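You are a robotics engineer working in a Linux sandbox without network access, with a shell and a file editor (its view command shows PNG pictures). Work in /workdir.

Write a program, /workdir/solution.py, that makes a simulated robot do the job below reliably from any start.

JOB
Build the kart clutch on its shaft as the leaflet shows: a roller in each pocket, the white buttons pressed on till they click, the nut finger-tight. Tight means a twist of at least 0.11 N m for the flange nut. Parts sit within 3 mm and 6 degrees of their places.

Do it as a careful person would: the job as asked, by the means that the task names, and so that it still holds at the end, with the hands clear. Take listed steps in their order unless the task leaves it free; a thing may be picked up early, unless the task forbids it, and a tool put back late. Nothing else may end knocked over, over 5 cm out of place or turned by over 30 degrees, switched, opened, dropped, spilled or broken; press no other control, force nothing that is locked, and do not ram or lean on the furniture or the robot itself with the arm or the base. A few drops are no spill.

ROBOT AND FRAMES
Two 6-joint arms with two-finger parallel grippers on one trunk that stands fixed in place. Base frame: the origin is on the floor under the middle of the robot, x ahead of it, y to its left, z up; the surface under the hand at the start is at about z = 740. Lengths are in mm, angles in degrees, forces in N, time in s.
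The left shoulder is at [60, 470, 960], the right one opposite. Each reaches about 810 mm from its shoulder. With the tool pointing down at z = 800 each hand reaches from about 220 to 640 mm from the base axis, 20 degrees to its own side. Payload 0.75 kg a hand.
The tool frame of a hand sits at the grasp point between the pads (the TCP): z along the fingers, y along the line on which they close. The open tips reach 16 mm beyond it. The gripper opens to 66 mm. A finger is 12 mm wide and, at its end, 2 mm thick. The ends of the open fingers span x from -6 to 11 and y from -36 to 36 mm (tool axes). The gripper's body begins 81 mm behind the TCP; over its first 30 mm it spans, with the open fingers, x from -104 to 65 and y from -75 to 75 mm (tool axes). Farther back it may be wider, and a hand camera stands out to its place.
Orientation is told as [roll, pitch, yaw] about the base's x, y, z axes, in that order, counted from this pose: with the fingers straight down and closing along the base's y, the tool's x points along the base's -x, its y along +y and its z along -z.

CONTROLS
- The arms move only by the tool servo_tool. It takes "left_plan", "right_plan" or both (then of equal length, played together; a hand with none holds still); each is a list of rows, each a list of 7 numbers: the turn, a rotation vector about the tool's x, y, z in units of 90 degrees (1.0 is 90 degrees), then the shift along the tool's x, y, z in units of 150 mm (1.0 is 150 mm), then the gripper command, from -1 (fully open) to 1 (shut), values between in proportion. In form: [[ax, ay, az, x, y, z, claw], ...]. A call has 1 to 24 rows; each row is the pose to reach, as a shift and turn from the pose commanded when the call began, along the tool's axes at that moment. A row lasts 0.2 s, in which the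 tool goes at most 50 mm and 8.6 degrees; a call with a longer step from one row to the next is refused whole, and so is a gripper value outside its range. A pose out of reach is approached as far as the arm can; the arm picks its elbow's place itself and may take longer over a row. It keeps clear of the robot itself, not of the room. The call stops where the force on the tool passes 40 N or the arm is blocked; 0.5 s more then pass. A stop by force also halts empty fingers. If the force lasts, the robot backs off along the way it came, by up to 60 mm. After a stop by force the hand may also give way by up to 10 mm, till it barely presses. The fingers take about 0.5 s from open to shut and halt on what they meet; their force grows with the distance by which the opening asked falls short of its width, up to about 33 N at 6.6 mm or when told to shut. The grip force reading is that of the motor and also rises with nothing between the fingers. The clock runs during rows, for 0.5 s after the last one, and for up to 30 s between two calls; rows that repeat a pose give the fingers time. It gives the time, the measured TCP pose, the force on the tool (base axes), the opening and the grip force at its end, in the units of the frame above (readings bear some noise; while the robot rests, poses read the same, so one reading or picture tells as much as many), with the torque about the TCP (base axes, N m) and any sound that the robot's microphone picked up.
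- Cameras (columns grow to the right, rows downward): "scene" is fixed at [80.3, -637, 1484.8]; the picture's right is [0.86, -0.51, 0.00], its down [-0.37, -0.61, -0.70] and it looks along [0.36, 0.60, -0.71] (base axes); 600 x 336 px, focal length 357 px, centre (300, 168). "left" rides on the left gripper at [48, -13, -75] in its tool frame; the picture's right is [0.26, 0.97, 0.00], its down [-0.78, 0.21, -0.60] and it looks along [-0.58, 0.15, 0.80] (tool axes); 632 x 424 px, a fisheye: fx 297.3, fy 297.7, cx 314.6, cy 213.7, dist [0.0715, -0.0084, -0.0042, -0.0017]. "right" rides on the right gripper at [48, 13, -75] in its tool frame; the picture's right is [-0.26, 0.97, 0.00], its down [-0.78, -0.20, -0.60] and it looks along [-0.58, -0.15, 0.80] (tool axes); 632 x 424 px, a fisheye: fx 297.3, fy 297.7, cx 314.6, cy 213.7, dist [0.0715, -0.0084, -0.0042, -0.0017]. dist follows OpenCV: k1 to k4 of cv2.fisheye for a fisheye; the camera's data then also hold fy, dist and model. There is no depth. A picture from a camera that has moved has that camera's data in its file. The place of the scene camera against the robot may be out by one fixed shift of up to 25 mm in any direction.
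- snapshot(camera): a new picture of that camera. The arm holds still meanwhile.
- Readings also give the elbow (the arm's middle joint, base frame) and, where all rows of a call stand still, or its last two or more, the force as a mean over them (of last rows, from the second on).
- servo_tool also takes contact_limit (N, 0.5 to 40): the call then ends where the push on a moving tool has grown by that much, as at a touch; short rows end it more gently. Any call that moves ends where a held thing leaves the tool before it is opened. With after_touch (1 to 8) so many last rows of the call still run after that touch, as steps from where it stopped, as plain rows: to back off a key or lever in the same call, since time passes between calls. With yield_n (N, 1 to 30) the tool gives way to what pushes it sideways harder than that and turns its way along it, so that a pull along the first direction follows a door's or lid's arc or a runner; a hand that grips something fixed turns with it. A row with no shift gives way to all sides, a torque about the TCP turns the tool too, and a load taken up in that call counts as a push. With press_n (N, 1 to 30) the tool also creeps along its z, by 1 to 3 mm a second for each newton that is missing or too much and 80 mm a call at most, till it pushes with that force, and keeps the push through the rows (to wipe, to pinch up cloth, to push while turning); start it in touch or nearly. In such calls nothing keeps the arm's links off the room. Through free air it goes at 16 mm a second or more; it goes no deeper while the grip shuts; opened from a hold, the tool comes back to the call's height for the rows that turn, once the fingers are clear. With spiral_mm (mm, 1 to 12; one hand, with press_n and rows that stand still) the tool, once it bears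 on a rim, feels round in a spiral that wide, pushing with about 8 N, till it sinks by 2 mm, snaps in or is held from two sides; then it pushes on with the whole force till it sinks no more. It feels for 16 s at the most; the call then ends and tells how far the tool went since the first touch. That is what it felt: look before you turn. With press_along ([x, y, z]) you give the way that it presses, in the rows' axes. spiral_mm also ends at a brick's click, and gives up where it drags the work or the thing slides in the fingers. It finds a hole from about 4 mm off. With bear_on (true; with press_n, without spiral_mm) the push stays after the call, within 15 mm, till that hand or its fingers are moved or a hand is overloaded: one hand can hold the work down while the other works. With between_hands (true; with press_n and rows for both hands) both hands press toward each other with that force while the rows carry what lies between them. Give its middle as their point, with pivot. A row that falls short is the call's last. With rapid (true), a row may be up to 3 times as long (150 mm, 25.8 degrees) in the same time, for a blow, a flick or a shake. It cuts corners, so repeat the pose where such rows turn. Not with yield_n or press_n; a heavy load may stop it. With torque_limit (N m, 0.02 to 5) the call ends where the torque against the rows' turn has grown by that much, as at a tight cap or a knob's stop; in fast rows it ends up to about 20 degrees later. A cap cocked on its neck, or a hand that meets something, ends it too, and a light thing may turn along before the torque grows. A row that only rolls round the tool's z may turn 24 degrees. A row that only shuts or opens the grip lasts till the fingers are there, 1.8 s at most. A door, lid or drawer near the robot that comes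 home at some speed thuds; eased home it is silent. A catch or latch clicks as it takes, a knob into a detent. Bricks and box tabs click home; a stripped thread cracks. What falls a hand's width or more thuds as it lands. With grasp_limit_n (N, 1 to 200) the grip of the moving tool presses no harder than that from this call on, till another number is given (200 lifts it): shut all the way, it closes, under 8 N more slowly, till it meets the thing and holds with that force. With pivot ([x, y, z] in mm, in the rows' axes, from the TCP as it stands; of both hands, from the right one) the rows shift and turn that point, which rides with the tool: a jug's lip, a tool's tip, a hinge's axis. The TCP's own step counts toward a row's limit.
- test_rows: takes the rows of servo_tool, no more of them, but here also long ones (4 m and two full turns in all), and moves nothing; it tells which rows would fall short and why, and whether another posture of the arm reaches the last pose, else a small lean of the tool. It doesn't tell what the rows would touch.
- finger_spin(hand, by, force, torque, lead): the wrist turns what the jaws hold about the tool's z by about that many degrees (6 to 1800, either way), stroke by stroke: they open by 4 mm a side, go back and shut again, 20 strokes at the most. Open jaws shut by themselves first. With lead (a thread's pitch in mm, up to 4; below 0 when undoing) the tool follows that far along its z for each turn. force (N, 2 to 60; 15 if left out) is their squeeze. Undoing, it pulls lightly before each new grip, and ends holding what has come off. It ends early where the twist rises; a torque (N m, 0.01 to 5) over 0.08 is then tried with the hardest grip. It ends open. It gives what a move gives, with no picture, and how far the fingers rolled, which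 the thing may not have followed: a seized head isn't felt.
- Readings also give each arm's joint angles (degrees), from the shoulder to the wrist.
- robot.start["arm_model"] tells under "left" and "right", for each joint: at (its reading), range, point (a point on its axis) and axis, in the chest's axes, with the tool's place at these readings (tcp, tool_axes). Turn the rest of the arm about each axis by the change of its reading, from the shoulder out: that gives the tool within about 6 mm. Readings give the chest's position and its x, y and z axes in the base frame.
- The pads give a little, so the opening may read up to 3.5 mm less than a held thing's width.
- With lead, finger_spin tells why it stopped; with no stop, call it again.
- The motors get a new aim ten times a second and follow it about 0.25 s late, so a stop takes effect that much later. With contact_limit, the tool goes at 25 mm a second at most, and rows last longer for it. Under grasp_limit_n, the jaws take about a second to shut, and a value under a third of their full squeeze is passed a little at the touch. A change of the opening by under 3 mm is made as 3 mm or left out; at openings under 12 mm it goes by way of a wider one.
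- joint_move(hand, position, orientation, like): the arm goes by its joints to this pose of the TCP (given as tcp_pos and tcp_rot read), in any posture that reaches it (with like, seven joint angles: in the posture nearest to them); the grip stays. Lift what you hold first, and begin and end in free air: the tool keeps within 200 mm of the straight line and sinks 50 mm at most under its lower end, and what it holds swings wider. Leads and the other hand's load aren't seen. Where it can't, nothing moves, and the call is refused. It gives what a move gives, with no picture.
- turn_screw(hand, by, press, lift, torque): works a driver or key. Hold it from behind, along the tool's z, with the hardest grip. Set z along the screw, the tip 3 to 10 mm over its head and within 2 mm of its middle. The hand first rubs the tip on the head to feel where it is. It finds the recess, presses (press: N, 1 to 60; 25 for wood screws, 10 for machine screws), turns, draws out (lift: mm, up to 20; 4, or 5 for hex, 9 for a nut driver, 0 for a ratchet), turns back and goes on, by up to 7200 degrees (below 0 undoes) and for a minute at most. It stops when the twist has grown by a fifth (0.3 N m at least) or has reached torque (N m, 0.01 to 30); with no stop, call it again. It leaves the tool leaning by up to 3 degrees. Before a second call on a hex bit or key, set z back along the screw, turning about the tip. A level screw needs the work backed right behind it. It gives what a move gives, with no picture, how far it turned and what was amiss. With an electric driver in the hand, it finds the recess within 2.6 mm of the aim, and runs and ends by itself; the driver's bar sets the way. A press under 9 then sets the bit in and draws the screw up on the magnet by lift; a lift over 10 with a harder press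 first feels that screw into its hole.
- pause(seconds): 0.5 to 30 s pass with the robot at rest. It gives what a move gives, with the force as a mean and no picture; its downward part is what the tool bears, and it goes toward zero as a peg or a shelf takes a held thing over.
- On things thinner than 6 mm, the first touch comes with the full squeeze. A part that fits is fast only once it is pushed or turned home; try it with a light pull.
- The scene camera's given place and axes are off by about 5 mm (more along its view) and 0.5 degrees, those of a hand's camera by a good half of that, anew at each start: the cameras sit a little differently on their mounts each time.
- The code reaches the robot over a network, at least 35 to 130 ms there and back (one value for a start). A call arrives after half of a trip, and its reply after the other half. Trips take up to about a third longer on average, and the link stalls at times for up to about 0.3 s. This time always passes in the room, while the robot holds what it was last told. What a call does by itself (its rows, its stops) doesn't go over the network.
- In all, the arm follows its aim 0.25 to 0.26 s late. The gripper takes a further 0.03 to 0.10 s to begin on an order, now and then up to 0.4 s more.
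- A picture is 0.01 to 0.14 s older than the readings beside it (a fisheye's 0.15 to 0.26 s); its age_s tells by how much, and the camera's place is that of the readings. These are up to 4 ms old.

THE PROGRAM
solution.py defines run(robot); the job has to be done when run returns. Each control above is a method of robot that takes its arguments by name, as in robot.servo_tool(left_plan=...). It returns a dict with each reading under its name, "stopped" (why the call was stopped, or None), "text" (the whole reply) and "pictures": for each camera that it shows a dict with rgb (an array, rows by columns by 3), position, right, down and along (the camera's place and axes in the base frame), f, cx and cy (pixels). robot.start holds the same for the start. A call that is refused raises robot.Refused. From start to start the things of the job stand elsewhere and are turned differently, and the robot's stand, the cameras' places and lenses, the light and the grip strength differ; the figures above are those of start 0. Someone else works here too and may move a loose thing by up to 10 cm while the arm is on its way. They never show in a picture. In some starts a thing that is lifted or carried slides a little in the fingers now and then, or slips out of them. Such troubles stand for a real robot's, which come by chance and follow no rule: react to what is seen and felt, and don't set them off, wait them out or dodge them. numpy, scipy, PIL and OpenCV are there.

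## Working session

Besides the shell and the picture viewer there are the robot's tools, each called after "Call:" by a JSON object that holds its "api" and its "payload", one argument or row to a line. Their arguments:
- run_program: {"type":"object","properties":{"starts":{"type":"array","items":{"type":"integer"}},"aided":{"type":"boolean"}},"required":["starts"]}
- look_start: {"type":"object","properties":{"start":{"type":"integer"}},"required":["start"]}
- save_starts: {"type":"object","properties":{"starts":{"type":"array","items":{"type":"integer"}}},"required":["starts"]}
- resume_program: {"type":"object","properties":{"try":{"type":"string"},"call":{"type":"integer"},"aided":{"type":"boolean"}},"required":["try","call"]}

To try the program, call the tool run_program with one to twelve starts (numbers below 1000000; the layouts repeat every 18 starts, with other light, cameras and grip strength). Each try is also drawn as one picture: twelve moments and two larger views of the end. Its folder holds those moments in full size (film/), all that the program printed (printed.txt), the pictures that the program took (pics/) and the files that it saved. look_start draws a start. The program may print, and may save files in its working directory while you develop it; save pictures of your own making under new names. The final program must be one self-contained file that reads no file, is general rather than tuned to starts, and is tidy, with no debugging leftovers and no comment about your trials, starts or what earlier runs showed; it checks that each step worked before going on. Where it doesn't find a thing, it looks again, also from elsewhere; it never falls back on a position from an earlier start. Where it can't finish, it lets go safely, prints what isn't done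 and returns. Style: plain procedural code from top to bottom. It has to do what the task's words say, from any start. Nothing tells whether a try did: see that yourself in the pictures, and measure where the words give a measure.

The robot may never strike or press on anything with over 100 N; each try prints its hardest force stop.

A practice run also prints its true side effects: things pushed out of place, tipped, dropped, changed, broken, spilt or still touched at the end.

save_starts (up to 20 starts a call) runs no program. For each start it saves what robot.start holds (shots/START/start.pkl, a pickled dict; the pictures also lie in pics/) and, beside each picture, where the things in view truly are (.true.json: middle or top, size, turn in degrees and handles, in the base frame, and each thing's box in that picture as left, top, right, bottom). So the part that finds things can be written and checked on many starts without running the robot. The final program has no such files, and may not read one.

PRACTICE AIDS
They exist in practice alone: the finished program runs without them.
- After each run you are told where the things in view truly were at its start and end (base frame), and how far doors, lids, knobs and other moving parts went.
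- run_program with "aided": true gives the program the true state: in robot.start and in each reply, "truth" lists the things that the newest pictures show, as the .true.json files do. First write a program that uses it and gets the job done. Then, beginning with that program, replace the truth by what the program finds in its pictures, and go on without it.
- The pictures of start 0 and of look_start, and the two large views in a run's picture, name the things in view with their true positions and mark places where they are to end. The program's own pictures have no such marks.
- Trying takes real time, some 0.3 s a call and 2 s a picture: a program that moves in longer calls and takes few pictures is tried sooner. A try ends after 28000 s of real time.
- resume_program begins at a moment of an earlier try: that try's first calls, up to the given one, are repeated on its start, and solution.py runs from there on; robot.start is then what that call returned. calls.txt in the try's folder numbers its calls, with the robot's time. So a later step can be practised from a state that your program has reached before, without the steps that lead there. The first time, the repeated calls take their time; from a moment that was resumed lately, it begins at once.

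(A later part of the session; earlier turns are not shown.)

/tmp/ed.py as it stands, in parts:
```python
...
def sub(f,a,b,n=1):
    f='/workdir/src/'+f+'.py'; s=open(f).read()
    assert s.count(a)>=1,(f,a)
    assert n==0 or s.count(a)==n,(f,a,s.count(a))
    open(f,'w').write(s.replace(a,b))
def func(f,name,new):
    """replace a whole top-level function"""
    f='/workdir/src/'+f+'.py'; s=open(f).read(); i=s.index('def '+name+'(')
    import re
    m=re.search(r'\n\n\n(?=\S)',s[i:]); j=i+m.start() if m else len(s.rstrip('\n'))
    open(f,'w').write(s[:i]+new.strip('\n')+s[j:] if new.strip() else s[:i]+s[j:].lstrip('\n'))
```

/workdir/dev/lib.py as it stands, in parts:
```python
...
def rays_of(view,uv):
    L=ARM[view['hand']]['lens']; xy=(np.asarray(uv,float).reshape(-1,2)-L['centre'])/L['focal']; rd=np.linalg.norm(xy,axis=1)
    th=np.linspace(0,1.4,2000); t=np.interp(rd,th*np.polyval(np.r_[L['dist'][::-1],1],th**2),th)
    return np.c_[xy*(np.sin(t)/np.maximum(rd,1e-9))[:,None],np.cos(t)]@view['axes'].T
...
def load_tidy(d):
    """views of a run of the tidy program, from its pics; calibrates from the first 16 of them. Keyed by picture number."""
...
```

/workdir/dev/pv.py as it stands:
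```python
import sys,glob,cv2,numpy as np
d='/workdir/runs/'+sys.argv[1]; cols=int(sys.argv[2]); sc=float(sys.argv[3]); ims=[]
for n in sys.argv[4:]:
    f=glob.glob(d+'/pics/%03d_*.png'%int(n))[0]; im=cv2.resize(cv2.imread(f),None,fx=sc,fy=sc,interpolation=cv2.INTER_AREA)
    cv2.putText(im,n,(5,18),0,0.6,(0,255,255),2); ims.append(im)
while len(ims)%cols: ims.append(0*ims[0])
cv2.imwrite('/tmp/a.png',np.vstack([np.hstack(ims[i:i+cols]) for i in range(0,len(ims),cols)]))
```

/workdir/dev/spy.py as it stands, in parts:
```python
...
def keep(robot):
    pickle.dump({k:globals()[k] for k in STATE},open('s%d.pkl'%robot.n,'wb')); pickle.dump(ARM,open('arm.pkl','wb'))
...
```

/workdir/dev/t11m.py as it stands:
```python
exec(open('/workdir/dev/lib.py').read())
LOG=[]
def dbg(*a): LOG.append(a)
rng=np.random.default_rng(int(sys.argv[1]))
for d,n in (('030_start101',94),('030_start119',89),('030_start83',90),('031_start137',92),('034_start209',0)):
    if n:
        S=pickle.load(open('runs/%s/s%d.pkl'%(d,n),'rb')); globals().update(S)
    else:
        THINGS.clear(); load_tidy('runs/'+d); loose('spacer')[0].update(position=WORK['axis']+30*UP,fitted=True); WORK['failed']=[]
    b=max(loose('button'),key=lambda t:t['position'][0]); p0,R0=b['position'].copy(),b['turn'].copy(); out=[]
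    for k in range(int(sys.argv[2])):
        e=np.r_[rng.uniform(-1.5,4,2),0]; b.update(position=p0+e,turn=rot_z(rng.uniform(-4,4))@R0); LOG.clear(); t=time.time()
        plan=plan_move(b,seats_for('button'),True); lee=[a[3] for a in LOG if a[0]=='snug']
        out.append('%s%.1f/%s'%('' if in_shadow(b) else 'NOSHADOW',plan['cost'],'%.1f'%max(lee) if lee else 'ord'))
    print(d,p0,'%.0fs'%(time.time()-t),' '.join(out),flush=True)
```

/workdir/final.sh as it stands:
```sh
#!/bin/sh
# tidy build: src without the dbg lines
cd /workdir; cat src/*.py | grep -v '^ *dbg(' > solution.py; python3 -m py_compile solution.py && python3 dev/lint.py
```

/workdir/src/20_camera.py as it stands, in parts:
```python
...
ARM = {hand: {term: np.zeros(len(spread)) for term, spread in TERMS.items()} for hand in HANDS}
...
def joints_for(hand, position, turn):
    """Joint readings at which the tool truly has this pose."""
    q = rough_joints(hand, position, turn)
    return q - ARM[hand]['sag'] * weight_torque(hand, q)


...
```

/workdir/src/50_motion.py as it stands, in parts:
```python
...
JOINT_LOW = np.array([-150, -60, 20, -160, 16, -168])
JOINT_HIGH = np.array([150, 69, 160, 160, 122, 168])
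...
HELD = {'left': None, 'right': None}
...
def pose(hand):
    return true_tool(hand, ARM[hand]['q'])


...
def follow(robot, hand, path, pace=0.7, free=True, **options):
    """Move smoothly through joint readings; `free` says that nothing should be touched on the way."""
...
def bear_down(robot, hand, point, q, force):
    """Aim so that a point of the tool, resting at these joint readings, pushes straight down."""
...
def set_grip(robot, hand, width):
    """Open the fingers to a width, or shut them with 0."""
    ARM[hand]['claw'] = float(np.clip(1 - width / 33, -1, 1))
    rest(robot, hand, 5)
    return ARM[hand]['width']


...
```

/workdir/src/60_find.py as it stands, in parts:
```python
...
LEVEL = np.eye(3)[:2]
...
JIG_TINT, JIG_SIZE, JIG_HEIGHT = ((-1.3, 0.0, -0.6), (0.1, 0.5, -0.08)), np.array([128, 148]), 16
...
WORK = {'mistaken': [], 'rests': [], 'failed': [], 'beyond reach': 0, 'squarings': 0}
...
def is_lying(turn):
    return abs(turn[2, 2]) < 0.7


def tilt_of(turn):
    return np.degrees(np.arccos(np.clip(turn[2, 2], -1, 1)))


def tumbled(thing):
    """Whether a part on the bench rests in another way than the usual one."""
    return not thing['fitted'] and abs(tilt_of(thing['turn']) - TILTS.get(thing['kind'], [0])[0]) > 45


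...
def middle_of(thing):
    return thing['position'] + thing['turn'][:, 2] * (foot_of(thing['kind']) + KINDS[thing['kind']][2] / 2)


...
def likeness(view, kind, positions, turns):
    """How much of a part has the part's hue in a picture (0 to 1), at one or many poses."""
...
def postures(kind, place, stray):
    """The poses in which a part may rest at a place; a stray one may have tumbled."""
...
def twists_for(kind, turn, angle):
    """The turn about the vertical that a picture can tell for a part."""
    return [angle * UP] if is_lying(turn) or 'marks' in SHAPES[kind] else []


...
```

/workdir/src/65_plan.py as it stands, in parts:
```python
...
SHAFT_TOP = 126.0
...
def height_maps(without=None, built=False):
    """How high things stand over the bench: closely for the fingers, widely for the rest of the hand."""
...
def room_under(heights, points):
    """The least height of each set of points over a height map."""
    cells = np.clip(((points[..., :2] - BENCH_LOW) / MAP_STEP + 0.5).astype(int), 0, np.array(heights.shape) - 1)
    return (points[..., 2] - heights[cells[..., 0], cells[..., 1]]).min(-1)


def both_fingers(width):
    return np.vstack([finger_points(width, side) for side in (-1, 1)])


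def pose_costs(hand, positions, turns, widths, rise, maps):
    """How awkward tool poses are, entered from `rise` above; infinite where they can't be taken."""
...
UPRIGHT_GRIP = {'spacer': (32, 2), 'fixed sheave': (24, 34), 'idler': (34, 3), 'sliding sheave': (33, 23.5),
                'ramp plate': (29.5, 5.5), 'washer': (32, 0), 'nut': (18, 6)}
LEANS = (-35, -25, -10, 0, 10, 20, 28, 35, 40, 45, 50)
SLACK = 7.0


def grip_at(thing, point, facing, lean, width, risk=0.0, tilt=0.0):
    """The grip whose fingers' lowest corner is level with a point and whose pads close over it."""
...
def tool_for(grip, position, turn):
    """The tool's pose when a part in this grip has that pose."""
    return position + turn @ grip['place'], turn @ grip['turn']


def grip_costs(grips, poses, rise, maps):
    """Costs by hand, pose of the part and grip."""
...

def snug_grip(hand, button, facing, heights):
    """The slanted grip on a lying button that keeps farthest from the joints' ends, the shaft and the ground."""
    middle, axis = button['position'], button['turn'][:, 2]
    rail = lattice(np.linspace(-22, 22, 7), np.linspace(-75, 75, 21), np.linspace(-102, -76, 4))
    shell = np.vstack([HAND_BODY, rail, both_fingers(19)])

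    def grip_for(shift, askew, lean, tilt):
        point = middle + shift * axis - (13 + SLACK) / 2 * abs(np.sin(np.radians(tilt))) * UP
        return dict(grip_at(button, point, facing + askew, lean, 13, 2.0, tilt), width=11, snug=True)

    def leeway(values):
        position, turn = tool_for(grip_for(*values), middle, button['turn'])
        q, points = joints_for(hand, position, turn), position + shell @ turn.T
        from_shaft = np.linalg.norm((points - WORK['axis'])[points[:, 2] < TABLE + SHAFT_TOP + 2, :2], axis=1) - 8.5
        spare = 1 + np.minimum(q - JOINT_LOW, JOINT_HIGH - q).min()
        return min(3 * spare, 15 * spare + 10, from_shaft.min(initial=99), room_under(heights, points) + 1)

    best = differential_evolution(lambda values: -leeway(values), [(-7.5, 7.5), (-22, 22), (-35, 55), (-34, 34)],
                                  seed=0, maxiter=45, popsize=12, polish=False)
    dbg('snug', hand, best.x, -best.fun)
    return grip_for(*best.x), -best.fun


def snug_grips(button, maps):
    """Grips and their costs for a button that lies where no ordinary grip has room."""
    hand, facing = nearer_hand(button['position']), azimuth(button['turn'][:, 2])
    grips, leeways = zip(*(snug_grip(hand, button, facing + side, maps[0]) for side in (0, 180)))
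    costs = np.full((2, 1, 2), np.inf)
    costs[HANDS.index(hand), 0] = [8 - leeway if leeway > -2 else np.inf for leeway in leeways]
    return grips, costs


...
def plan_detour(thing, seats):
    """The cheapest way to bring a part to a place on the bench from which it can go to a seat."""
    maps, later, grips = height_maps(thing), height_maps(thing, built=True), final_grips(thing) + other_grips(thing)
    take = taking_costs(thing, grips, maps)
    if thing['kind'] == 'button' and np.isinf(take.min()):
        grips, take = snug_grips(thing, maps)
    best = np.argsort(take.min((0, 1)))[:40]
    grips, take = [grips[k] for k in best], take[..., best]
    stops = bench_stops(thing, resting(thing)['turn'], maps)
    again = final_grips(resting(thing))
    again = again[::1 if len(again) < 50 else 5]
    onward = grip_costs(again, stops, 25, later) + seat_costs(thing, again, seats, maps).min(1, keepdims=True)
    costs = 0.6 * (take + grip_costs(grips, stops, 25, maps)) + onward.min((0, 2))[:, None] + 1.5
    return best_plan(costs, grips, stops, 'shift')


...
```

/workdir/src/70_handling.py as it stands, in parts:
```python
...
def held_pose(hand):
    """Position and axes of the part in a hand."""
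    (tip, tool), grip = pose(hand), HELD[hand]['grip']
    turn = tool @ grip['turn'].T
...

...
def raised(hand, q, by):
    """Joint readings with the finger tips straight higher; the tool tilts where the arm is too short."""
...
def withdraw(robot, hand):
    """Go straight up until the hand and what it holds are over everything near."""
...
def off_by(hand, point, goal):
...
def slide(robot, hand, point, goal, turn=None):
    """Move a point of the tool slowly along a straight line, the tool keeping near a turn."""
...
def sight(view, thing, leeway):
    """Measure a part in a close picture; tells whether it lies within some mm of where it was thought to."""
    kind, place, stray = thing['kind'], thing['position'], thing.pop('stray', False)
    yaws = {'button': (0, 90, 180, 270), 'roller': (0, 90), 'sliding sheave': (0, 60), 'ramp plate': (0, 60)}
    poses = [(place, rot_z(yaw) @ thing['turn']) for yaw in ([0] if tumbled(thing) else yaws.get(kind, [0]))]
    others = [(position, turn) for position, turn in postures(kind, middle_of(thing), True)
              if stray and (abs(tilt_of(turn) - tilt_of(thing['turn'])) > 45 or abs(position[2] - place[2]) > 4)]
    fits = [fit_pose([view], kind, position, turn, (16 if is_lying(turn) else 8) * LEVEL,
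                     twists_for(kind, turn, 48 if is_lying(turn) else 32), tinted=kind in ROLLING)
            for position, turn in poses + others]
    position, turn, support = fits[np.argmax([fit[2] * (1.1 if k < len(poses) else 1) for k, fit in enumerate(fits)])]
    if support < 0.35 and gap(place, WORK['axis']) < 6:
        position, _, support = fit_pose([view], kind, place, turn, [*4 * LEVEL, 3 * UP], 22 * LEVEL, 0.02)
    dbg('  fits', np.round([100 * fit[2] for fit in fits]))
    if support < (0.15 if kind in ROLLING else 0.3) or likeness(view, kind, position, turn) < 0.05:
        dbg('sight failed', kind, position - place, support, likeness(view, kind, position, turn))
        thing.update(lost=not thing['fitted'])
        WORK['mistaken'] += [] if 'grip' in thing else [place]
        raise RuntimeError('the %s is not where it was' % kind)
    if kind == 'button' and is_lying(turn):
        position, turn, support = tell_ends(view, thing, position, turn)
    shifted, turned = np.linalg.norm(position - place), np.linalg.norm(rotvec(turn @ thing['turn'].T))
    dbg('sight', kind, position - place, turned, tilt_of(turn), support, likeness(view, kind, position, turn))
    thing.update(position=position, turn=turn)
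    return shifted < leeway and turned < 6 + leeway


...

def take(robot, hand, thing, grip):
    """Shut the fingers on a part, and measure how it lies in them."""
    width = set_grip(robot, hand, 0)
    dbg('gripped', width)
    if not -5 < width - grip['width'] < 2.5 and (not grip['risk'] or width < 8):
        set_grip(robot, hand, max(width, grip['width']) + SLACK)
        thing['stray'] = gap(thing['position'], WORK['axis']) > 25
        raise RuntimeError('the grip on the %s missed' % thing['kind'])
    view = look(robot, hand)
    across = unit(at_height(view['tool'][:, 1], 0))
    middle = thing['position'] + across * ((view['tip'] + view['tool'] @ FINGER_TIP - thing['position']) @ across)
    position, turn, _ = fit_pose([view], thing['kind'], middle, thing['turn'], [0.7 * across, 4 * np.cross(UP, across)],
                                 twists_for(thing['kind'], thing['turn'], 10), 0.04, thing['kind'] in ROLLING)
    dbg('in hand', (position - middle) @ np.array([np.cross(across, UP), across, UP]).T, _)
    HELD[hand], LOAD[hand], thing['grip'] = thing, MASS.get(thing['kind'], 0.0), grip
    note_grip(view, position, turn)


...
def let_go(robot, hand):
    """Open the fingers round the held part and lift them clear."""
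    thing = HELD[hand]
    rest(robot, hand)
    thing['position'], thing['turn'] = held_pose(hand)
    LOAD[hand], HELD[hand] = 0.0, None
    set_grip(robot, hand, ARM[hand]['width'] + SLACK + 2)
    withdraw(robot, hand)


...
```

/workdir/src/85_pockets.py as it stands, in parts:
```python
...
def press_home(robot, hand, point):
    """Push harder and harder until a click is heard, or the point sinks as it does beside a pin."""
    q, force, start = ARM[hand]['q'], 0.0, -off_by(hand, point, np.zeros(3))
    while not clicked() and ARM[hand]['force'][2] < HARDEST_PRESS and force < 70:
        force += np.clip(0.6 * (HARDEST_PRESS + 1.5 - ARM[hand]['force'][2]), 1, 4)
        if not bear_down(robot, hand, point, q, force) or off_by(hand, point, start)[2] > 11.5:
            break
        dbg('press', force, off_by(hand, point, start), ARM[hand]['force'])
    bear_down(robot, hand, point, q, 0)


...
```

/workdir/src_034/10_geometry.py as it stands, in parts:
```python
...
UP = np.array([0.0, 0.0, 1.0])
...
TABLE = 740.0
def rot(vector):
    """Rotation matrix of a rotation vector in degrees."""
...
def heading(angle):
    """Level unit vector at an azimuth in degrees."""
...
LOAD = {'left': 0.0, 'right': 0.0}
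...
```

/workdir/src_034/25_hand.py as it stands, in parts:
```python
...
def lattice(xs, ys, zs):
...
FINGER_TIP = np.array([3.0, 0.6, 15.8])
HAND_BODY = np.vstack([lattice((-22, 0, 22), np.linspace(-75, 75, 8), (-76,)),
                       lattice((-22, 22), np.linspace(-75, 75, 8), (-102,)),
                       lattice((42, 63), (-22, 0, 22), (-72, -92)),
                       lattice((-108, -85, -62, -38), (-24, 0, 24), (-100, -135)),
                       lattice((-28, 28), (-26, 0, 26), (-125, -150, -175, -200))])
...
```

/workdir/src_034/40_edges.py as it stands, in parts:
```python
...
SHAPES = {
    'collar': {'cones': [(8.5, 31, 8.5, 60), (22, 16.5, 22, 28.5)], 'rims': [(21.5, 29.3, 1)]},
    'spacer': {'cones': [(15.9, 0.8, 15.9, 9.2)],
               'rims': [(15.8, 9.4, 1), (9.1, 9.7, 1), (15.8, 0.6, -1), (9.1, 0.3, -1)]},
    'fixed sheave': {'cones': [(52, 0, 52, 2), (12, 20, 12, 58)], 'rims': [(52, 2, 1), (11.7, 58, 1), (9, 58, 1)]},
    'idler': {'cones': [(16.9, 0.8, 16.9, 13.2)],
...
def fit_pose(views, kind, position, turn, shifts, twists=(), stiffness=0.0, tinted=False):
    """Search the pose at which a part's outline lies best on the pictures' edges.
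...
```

View /tmp/a.png

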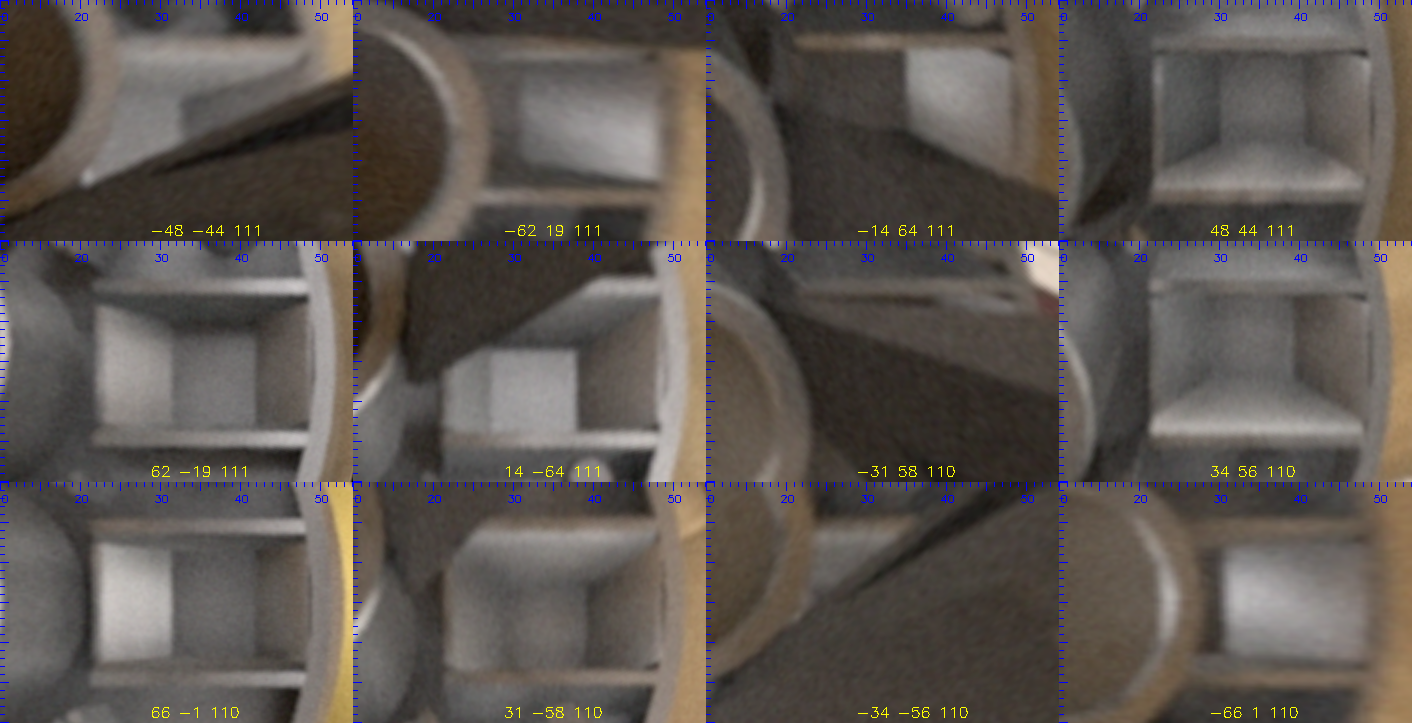

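```bash
cd /workdir; ls runs/034_start203/pics | tail -52 | tr '\n' ' '; cat runs/034_start203/printed.txt; ls -t /tmp/*.py | head; cat dev/ed.py
```

```text
704_right.json 704_right.png 711_left.json 711_left.png 714_left.json 714_left.png 717_left.json 717_left.png 721_left.json 721_left.png 724_left.json 724_left.png 727_left.json 727_left.png 730_left.json 730_left.png 733_left.json 733_left.png 737_left.json 737_left.png 743_right.json 743_right.png 749_left.json 749_left.png 752_left.json 752_left.png 756_left.json 756_left.png 759_left.json 759_left.png 762_left.json 762_left.png 765_left.json 765_left.png 768_left.json 768_left.png 771_left.json 771_left.png 778_right.json 778_right.png 784_left.json 784_left.png 787_left.json 787_left.png 790_left.json 790_left.png 793_left.json 793_left.png 797_left.json 797_left.png 800_left.json 800_left.png setback: the nut slipped out of the fingers
setback: the sliding sheave slipped out of the fingers
setback: the nut slipped out of the fingers
not done: nut
/tmp/s2.py
/tmp/s1.py
/tmp/b.py
/tmp/t.py
/tmp/s.py
/tmp/e.py
/tmp/c.py
/tmp/a.py
/tmp/t5.py
/tmp/t4.py
import sys
def sub(f,a,b,n=1):
    f='/workdir/src/'+f+'.py'; s=open(f).read()
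    assert s.count(a)>=1,(f,a)
    assert n==0 or s.count(a)==n,(f,a,s.count(a))
    open(f,'w').write(s.replace(a,b))
def func(f,name,new):
    """replace a whole top-level function"""
    f='/workdir/src/'+f+'.py'; s=open(f).read(); i=s.index('def '+name+'(')
    import re
    m=re.search(r'\n\n\n(?=\S)',s[i:]); j=i+m.start() if m else len(s.rstrip('\n'))
    open(f,'w').write(s[:i]+new.strip('\n')+s[j:] if new.strip() else s[:i]+s[j:].lstrip('\n'))
```

```bash
cd /workdir; ls runs/034_start203/pics | grep png | awk -F_ '$1>=600' | tr '\n' ' '; python3 dev/pv.py 034_start203 5 0.45 $(ls runs/034_start203/pics | grep png | awk -F_ '$1>=655 && $1<=743 {print $1+0}')
```

```text
601_right.png 605_right.png 619_right.png 623_right.png 631_right.png 642_right.png 649_right.png 658_right.png 661_right.png 664_right.png 667_right.png 672_right.png 685_right.png 692_right.png 704_right.png 711_left.png 714_left.png 717_left.png 721_left.png 724_left.png 727_left.png 730_left.png 733_left.png 737_left.png 743_right.png 749_left.png 752_left.png 756_left.png 759_left.png 762_left.png 765_left.png 768_left.png 771_left.png 778_right.png 784_left.png 787_left.png 790_left.png 793_left.png 797_left.png 800_left.png 
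```

View /tmp/a.png

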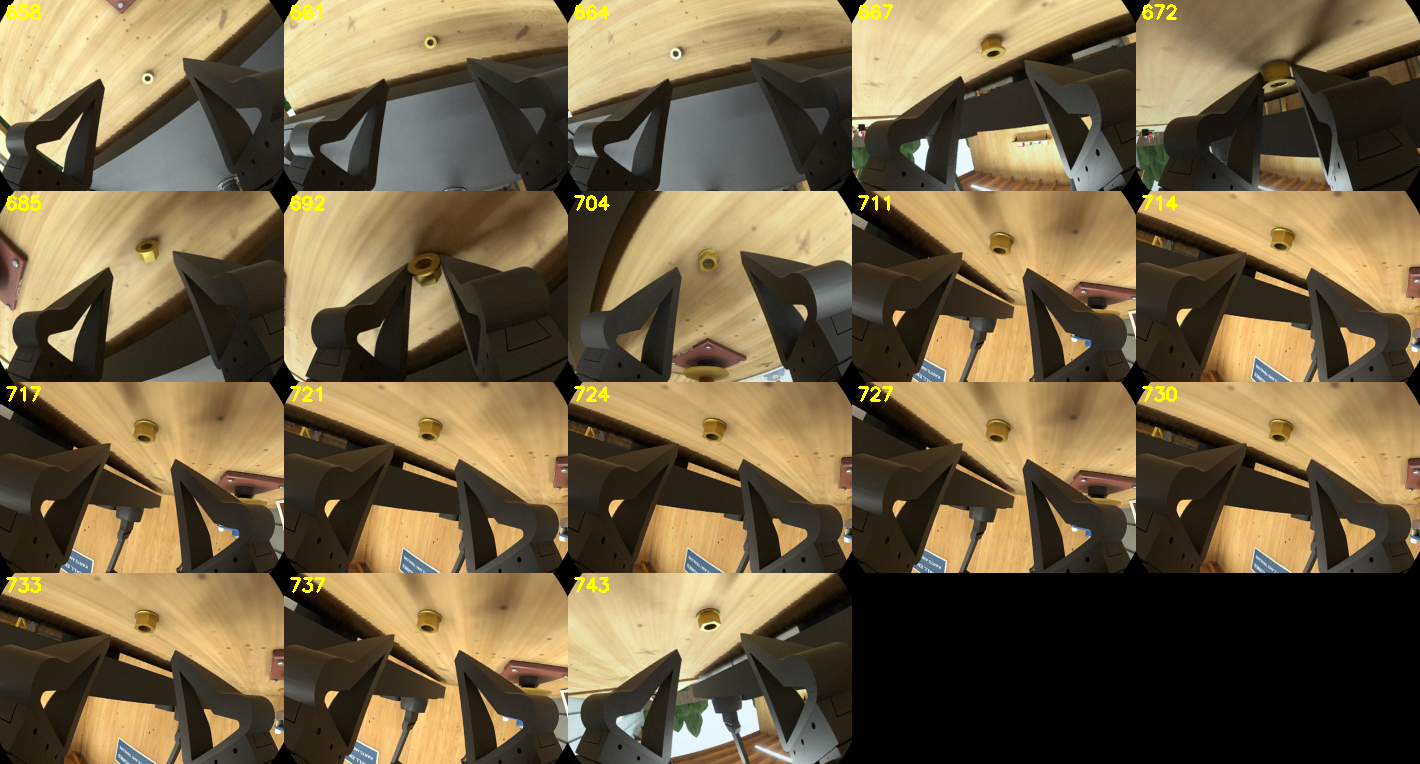

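```bash
cd /workdir; cat > /tmp/s3.py <<'E'
exec(open('/workdir/dev/lib.py').read())
V=load_tidy('runs/034_start203')
import pickle
# true place of the nut from 704 on, by triangulation over several views
def guess(v):
    r=rays_of(v,[[316,118]])[0]; return v['eye']+r*(TABLE+7-v['eye'][2])/r[2]
for ns in ((667,),(685,),(704,711,714,743)):
    v=V[ns[0]]; g=guess(v); best=None
    for p,R in postures('nut',g,True):
        f=fit_pose([V[n] for n in ns],'nut',p,R,30*LEVEL,twists_for('nut',R,48))
        if best is None or f[2]>best[2]: best=f
    mid=middle_of(dict(kind='nut',position=best[0],turn=best[1])); print(ns,mid,tilt_of(best[1]),best[2])
    for n in ns:
        for rng_ in (8,16):
            out=[]
            for p,R in postures('nut',mid+[3,-3,0],True):
                f=fit_pose([V[n]],'nut',p,R,(16 if is_lying(R) else rng_)*LEVEL,twists_for('nut',R,48 if is_lying(R) else 32)); out.append('%d:%d/%d'%(tilt_of(R)+.5,100*f[2],100*likeness(V[n],'nut',f[0],f[1])))
            print('   ',n,rng_,*out)
E
python3 /tmp/s3.py 2>&1 | grep -v spot
```

```text
(667,) [248.96 -27.82 747.  ] 180.0 0.6242885951989279
    667 8 0:52/41 106:38/61 106:42/27 106:35/39 106:37/38 180:62/39
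    667 16 0:52/43 106:38/61 106:42/27 106:35/39 106:37/38 180:62/39
(685,) [ 264.49 -361.88  750.58] 106.0 0.5899187801888961
    685 8 0:37/47 106:47/8 106:49/58 106:59/53 106:47/7 180:35/48
    685 16 0:37/48 106:47/8 106:49/58 106:59/53 106:47/7 180:35/42
(704, 711, 714, 743) [276.76  29.88 747.  ] 0.0 0.5062048167073532
    704 8 0:52/100 106:35/57 106:27/100 106:31/5 106:37/56 180:43/100
    704 16 0:52/100 106:35/57 106:27/100 106:31/5 106:37/56 180:43/100
    711 8 0:63/93 106:35/66 106:35/70 106:38/83 106:39/76 180:43/90
    711 16 0:63/94 106:35/66 106:35/70 106:38/83 106:39/76 180:43/91
    714 8 0:64/70 106:34/79 106:34/84 106:37/68 106:37/86 180:36/65
    714 16 0:64/71 106:34/79 106:34/84 106:37/68 106:37/86 180:38/72
    743 8 0:66/10 106:34/43 106:41/28 106:43/25 106:35/42 180:46/9
    743 16 0:66/8 106:34/43 106:41/28 106:43/25 106:35/42 180:46/8
```

```bash
cd /workdir; cat > /tmp/e.py <<'E'
exec(open('/workdir/dev/ed.py').read())
sub('70_handling',"thing['position'], thing.pop('stray', False)","thing['position'], thing.pop('stray', False) or tumbled(thing)")
sub('70_handling',"(16 if is_lying(turn) else 8) * LEVEL,\n","(16 if stray or is_lying(turn) else 8) * LEVEL,\n")
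sub('70_handling',"""    thing.update(position=position, turn=turn)
    return shifted < leeway and turned < 6 + leeway
""","""    leeway += min(thing.get('unsteady', 0) ** 2 / 4, 12)
    steady = shifted < leeway and turned < 6 + leeway
    thing.update(position=position, turn=turn, unsteady=0 if steady else thing.get('unsteady', 0) + 1)
    return steady
""")
sub('60_find',"is_lying(turn) or 'marks' in SHAPES[kind] else []","is_lying(turn) or 'marks' in SHAPES[kind] and turn[2, 2] > 0 else []")
func('65_plan','snug_grip','''
def snug_grip(hand, button, facing, heights):
    """The slanted grip on a lying button that keeps farthest from the joints' ends, the jig and the ground."""
    middle, axis = button['position'], button['turn'][:, 2]
    rail = lattice(np.linspace(-22, 22, 7), np.linspace(-75, 75, 21), np.linspace(-102, -76, 4))
    shell = np.vstack([HAND_BODY, rail, both_fingers(19)])
    ground = np.where(heights == TABLE + JIG_HEIGHT, TABLE, heights)

    def grip_for(shift, askew, lean, tilt):
        point = middle + shift * axis - (13 + SLACK) / 2 * abs(np.sin(np.radians(tilt))) * UP
        return dict(grip_at(button, point, facing + askew, lean, 13, 2.0, tilt), width=11, snug=True)

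    def leeway(values):
        position, turn = tool_for(grip_for(*values), middle, button['turn'])
        q, points = joints_for(hand, position, turn), position + shell @ turn.T
        offsets = np.abs(points - WORK['axis'])
        from_shaft = np.maximum(np.linalg.norm(offsets[:, :2], axis=1) - 8.5, offsets[:, 2] - SHAFT_TOP).min()
        from_jig = (offsets - [*JIG_SIZE / 2, JIG_HEIGHT]).max(1).min()
        spare = 1 + np.minimum(q - JOINT_LOW, JOINT_HIGH - q).min()
        return min(3 * spare, 15 * spare + 10, from_shaft, from_jig + 1, room_under(ground, points) + 1)

    best = differential_evolution(lambda values: -leeway(values), [(-7.5, 7.5), (-22, 22), (-35, 55), (-34, 34)],
                                  seed=0, maxiter=45, popsize=12, polish=False)
    dbg('snug', hand, best.x, -best.fun)
    return grip_for(*best.x), -best.fun
''')
sub('65_plan',"8 - leeway if leeway > -2 else np.inf","8 - leeway if leeway > -5 else np.inf")
sub('65_plan',"""    costs = 0.6 * (take + grip_costs(grips, stops, 25, maps)) + onward""","""    leave = grip_costs(grips, [(place + 8 * UP * ('snug' in grips[0]), turn) for place, turn in stops], 25, maps)
    costs = 0.6 * (take + leave) + onward""")
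E
python3 /tmp/e.py; sed -i "s/out.append('%s%.1f\/%s'%('' if in_shadow(b) else 'NOSHADOW',plan\['cost'\],'%.1f'%max(lee) if lee else 'ord'))/X=[a for a in LOG if a[0]=='snug']; X=max(X,key=lambda a:a[3]) if X else None; out.append('\\\\n   %s e=%s cost %.1f %s'%('' if in_shadow(b) else 'NOSHADOW',e[:2],plan['cost'],'%.1f %s'%(X[3],X[2]) if X else 'ord'))/" dev/t11m.py; (OMP_NUM_THREADS=1 timeout 550 python3 dev/t11m.py 1 5 2>&1 | grep -v spot) 
```

```text
030_start101 [623.74 -39.87 746.5 ] 2s 
    e=[1.32 3.73] cost 8.0 0.4 [ -4.58 -14.23  52.05  29.83] 
    e=[3.72 0.22] cost 9.0 -1.6 [-2.08  0.68 54.87  6.17] 
    e=[3.05 0.75] cost 6.9 2.1 [ -5.1  -18.23  50.84  28.47] 
    e=[-1.35  2.64] cost 8.1 -0.1 [ -5.96 -19.2   47.31  30.46] 
    e=[0.31 2.84] cost 8.0 0.1 [ -4.37 -16.2   49.94  29.81]
030_start119 [624.24 -38.97 746.5 ] 2s 
    e=[ 0.99 -0.76] cost 7.4 1.4 [ -1.85 -16.19  51.47  29.13] 
    e=[-0.38 -0.06] cost 10.1 -3.5 [ 3.79  3.04 54.89  0.23] 
    e=[0.04 1.17] cost 7.8 0.3 [ -5.02 -21.42  48.4   29.17] 
    e=[3.79 2.49] cost 9.3 -2.1 [-3.49  2.1  54.97  4.83] 
    e=[ 0.02 -0.62] cost 7.6 1.0 [ -0.63 -20.36  51.76  29.11]
030_start83 [624.24 -39.28 746.5 ] 2s 
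    e=[ 1.34 -0.86] cost 7.3 1.5 [ -2.16 -18.27  51.29  28.68] 
    e=[2.77 1.87] cost 10.0 -3.7 [  1.47  21.21 -34.21  21.37] 
    e=[-1.28  1.41] cost 8.4 -0.2 [ -1.77 -15.8   52.37  30.13] 
    e=[-1.16  2.03] cost 8.3 -0.1 [ -2.39 -19.41  51.3   29.81] 
    e=[ 1.76 -0.07] cost 7.2 1.6 [ -3.13 -20.36  51.33  29.16]
031_start137 [623.74 -39.84 746.5 ] 3s 
    e=[1.3  1.31] cost 7.5 1.2 [ -3.2  -18.12  51.45  29.46] 
    e=[-0.69  3.01] cost 8.0 -0.1 [ -7.33 -18.83  47.34  30.81] 
    e=[ 2.83 -0.45] cost 6.8 2.1 [ -4.54 -18.92  50.27  28.27] 
    e=[-0.45 -1.05] cost 7.8 0.7 [  0.04 -18.12  51.68  29.02] 
    e=[3.24 3.32] cost 9.4 -2.3 [-2.37  3.94 54.95  4.17]
034_start209 [624.04 -38.79 746.5 ] 3s 
    e=[ 0.01 -1.46] cost 7.7 0.5 [ -4.61 -21.95  47.28  29.95] 
    e=[2.46 3.1 ] cost 9.4 -2.2 [-7.49 -1.82 54.86 12.91] 
    e=[-0.32  2.02] cost 10.4 -4.1 [ 2.86  2.16 54.69 -1.77] 
    e=[ 3.8  -0.67] cost 6.6 2.2 [ -6.76 -19.96  48.3   27.56] 
    e=[3.42 0.82] cost 9.2 -1.9 [-2.35 -0.75 54.98  5.33]
```

```bash
cd /workdir; cat > /tmp/e.py <<'E'
exec(open('/workdir/dev/ed.py').read())
sub('65_plan',"def snug_grip(hand, button, facing, heights):","def snug_grip(hand, button, facing, tilts, heights):")
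sub('65_plan',"(-35, 55), (-34, 34)],\n                                  seed=0, maxiter=45, popsize=12,","(-35, 55), tilts],\n                                  seed=0, maxiter=60, popsize=15,")
sub('65_plan',"""    grips, leeways = zip(*(snug_grip(hand, button, facing + side, maps[0]) for side in (0, 180)))
    costs = np.full((2, 1, 2), np.inf)
""","""    grips, leeways = zip(*(snug_grip(hand, button, facing + side, tilts, maps[0])
                           for side in (0, 180) for tilts in ((-34, -20), (-20, 20), (20, 34))))
    costs = np.full((2, 1, len(grips)), np.inf)
""")
E
python3 /tmp/e.py;  (OMP_NUM_THREADS=1 timeout 550 python3 dev/t11m.py 1 7 2>&1 | grep -v spot) 
```

```text
030_start101 [623.74 -39.87 746.5 ] 9s 
    e=[1.32 3.73] cost 7.9 0.5 [ -4.38 -14.24  51.76  29.46] 
    e=[3.72 0.22] cost 6.7 2.2 [ -6.21 -17.64  49.46  27.98] 
    e=[3.05 0.75] cost 6.9 2.1 [ -5.12 -18.27  50.82  28.45] 
    e=[-1.35  2.64] cost 8.4 -0.2 [ -2.25 -16.53  52.32  30.01] 
    e=[0.31 2.84] cost 8.0 0.2 [ -5.02 -16.17  49.2   29.26] 
    e=[ 0.99 -0.76] cost 7.3 1.5 [ -1.56 -17.01  51.41  29.35] 
    e=[-0.38 -0.06] cost 7.8 0.7 [ -0.38 -19.21  51.73  29.44]
030_start119 [624.24 -38.97 746.5 ] 9s 
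    e=[0.04 1.17] cost 7.8 0.6 [ -1.82 -20.34  51.89  29.45] 
    e=[3.79 2.49] cost 6.9 2.0 [ -6.85 -17.58  51.09  28.61] 
    e=[ 0.02 -0.62] cost 7.6 1.0 [ -0.65 -20.72  51.68  29.57] 
    e=[ 1.34 -0.86] cost 7.2 1.7 [ -2.08 -18.28  51.31  29.21] 
    e=[2.77 1.87] cost 7.0 1.9 [ -5.54 -20.7   51.19  29.03] 
    e=[-1.28  1.41] cost 8.0 0.1 [ -6.28 -18.62  46.93  31.3 ] 
    e=[-1.16  2.03] cost 7.9 0.1 [ -7.35 -21.83  46.88  31.47]
030_start83 [624.24 -39.28 746.5 ] 10s 
    e=[ 1.76 -0.07] cost 7.2 1.6 [ -3.07 -20.38  51.31  29.13] 
    e=[1.3  1.31] cost 7.5 1.1 [ -3.21 -19.5   51.63  29.56] 
    e=[-0.69  3.01] cost 8.2 -0.1 [ -3.35 -18.08  51.15  29.56] 
    e=[ 2.83 -0.45] cost 6.8 2.1 [ -4.49 -20.21  50.51  28.34] 
    e=[-0.45 -1.05] cost 7.8 0.7 [  0.33 -19.74  51.9   29.23] 
    e=[3.24 3.32] cost 7.3 1.5 [ -6.52 -17.39  51.4   29.24] 
    e=[ 0.01 -1.46] cost 7.6 1.1 [ -0.06 -18.64  51.65  29.66]
031_start137 [623.74 -39.84 746.5 ] 10s 
    e=[2.46 3.1 ] cost 7.4 1.2 [ -5.22 -14.49  51.54  29.75] 
    e=[-0.32  2.02] cost 7.9 0.2 [ -3.91 -18.71  49.24  29.43] 
    e=[ 3.8  -0.67] cost 6.7 2.2 [ -6.01 -16.76  48.91  27.78] 
    e=[3.42 0.82] cost 6.8 2.1 [ -5.68 -17.08  50.44  28.32] 
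    e=[-1.37  2.2 ] cost 8.3 -0.1 [ -2.06 -18.34  51.97  30.19] 
    e=[3.05 3.37] cost 7.2 1.6 [ -6.33 -17.63  51.32  29.42] 
    e=[-0.15  2.73] cost 8.0 -0.0 [ -7.21 -15.48  47.14  31.08]
034_start209 [624.04 -38.79 746.5 ] 8s 
    e=[ 3.07 -1.16] cost 6.8 2.1 [ -5.87 -21.95  49.66  28.04] 
    e=[-0.6   0.56] cost 8.0 0.3 [ -0.85 -16.92  52.05  29.83] 
    e=[ 2.3  -0.52] cost 6.9 2.0 [ -3.5  -18.47  51.1   28.71] 
    e=[-1.47 -0.06] cost 8.1 0.1 [ -1.39 -18.05  50.28  29.68] 
    e=[-0.92  1.98] cost 8.1 -0.0 [ -2.9  -17.44  50.83  29.72] 
    e=[2.49 2.1 ] cost 7.2 1.6 [ -5.16 -18.69  51.34  29.23] 
    e=[3.27 1.98] cost 6.9 2.1 [ -6.53 -21.75  50.79  28.44]
```

```bash
cd /workdir; cat > /tmp/e.py <<'E'
exec(open('/workdir/dev/ed.py').read())
sub('85_pockets',"    bear_down(robot, hand, point, q, 0)\n","    bear_down(robot, hand, point, ARM[hand]['q'], 2)\n")
sub('65_plan',"'ramp plate': (29.5, 5.5)","'ramp plate': (29.5, 4.5)")
sub('65_plan',"SLACK = 7.0\n","SLACK = 7.0\nHUB_GAP = 5.5  # how much deeper the nearly shut fingers get between the sliding sheave's hub and its pockets\n")
sub('70_handling','''def take(robot, hand, thing, grip):
    """Shut the fingers on a part, and measure how it lies in them."""
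''','''def shift_fingers(robot, hand, width, rise):
    """Move the fingers up or down along a part of this width, barely open."""
    set_grip(robot, hand, width + 3.5)
    slide(robot, hand, FINGER_TIP, rise * UP - off_by(hand, FINGER_TIP, np.zeros(3)))


def take(robot, hand, thing, grip):
    """Shut the fingers on a part, and measure how it lies in them."""
    if thing['kind'] == 'sliding sheave' and not thing['fitted']:
        shift_fingers(robot, hand, grip['width'], -HUB_GAP)
        dbg('deeper', -off_by(hand, FINGER_TIP, thing['position']), ARM[hand]['force'], ARM[hand]['width'])
''')
sub('70_handling','''    LOAD[hand], HELD[hand] = 0.0, None
    set_grip(robot, hand, ARM[hand]['width'] + SLACK + 2)
''','''    LOAD[hand], HELD[hand], width = 0.0, None, ARM[hand]['width']
    if thing['kind'] == 'sliding sheave' and not thing['fitted']:
        shift_fingers(robot, hand, width, HUB_GAP + 1)
        dbg('shallower', -off_by(hand, FINGER_TIP, thing['position']), ARM[hand]['force'], ARM[hand]['width'])
    set_grip(robot, hand, width + SLACK + 2)
''')
E
python3 /tmp/e.py; cat > dev/x16.py <<'E'

# dev test: let the nut fall once, tilted, from 90 mm
_hover=hover; DROPPED=[]
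def hover(robot,hand,position,turn):
    if HELD[hand]['kind']=='nut' and not DROPPED:
        DROPPED.append(1); keep(robot)
        rng=np.random.default_rng(int(abs(ARM[hand]['q']).sum()*1000))
        withdraw(robot,hand); q=ARM[hand]['q']
        for _ in range(4): q=raised(hand,q,16)
        follow(robot,hand,[q]); tip,tool=pose(hand); c=[]
        for a in range(0,360,30):
            for t in (30,45,60):
                T=rot(t*heading(a))@tool; k=pose_costs(hand,tip[None],T[None],np.array([30.]),0,height_maps(HELD[hand]))[0]
                if np.isfinite(k): c.append((k+rng.uniform(0,2)-t/40,T))
        if c: follow(robot,hand,[joints_for(hand,tip,min(c,key=lambda c:c[0])[1])])
        dbg('TEST DROP',pose(hand)[0],tilt_of(held_pose(hand)[1]))
        set_grip(robot,hand,34); set_grip(robot,hand,0)
    return _hover(robot,hand,position,turn)
E
./final.sh; ./build.sh dev/spy.py dev/x16.py dev/full.py; grep -n "def take" -B8 -A22 src/70_handling.py | head -50
```

```text
unused top: set()
2087 lines; no docstring: []
206-
207-
208-def shift_fingers(robot, hand, width, rise):
209-    """Move the fingers up or down along a part of this width, barely open."""
210-    set_grip(robot, hand, width + 3.5)
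211-    slide(robot, hand, FINGER_TIP, rise * UP - off_by(hand, FINGER_TIP, np.zeros(3)))
212-
213-
214:def take(robot, hand, thing, grip):
215-    """Shut the fingers on a part, and measure how it lies in them."""
216-    if thing['kind'] == 'sliding sheave' and not thing['fitted']:
217-        shift_fingers(robot, hand, grip['width'], -HUB_GAP)
218-        dbg('deeper', -off_by(hand, FINGER_TIP, thing['position']), ARM[hand]['force'], ARM[hand]['width'])
219-    width = set_grip(robot, hand, 0)
220-    dbg('gripped', width)
221-    if not -5 < width - grip['width'] < 2.5 and (not grip['risk'] or width < 8):
222-        set_grip(robot, hand, max(width, grip['width']) + SLACK)
223-        thing['stray'] = gap(thing['position'], WORK['axis']) > 25
224-        raise RuntimeError('the grip on the %s missed' % thing['kind'])
225-    view = look(robot, hand)
226-    across = unit(at_height(view['tool'][:, 1], 0))
227-    middle = thing['position'] + across * ((view['tip'] + view['tool'] @ FINGER_TIP - thing['position']) @ across)
228-    position, turn, _ = fit_pose([view], thing['kind'], middle, thing['turn'], [0.7 * across, 4 * np.cross(UP, across)],
229-                                 twists_for(thing['kind'], thing['turn'], 10), 0.04, thing['kind'] in ROLLING)
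230-    dbg('in hand', (position - middle) @ np.array([np.cross(across, UP), across, UP]).T, _)
231-    HELD[hand], LOAD[hand], thing['grip'] = thing, MASS.get(thing['kind'], 0.0), grip
232-    note_grip(view, position, turn)
233-
234-
235-def check_grip(view):
236-    """Measure again how the part lies in the hand; tells whether it has stayed as it was."""
```

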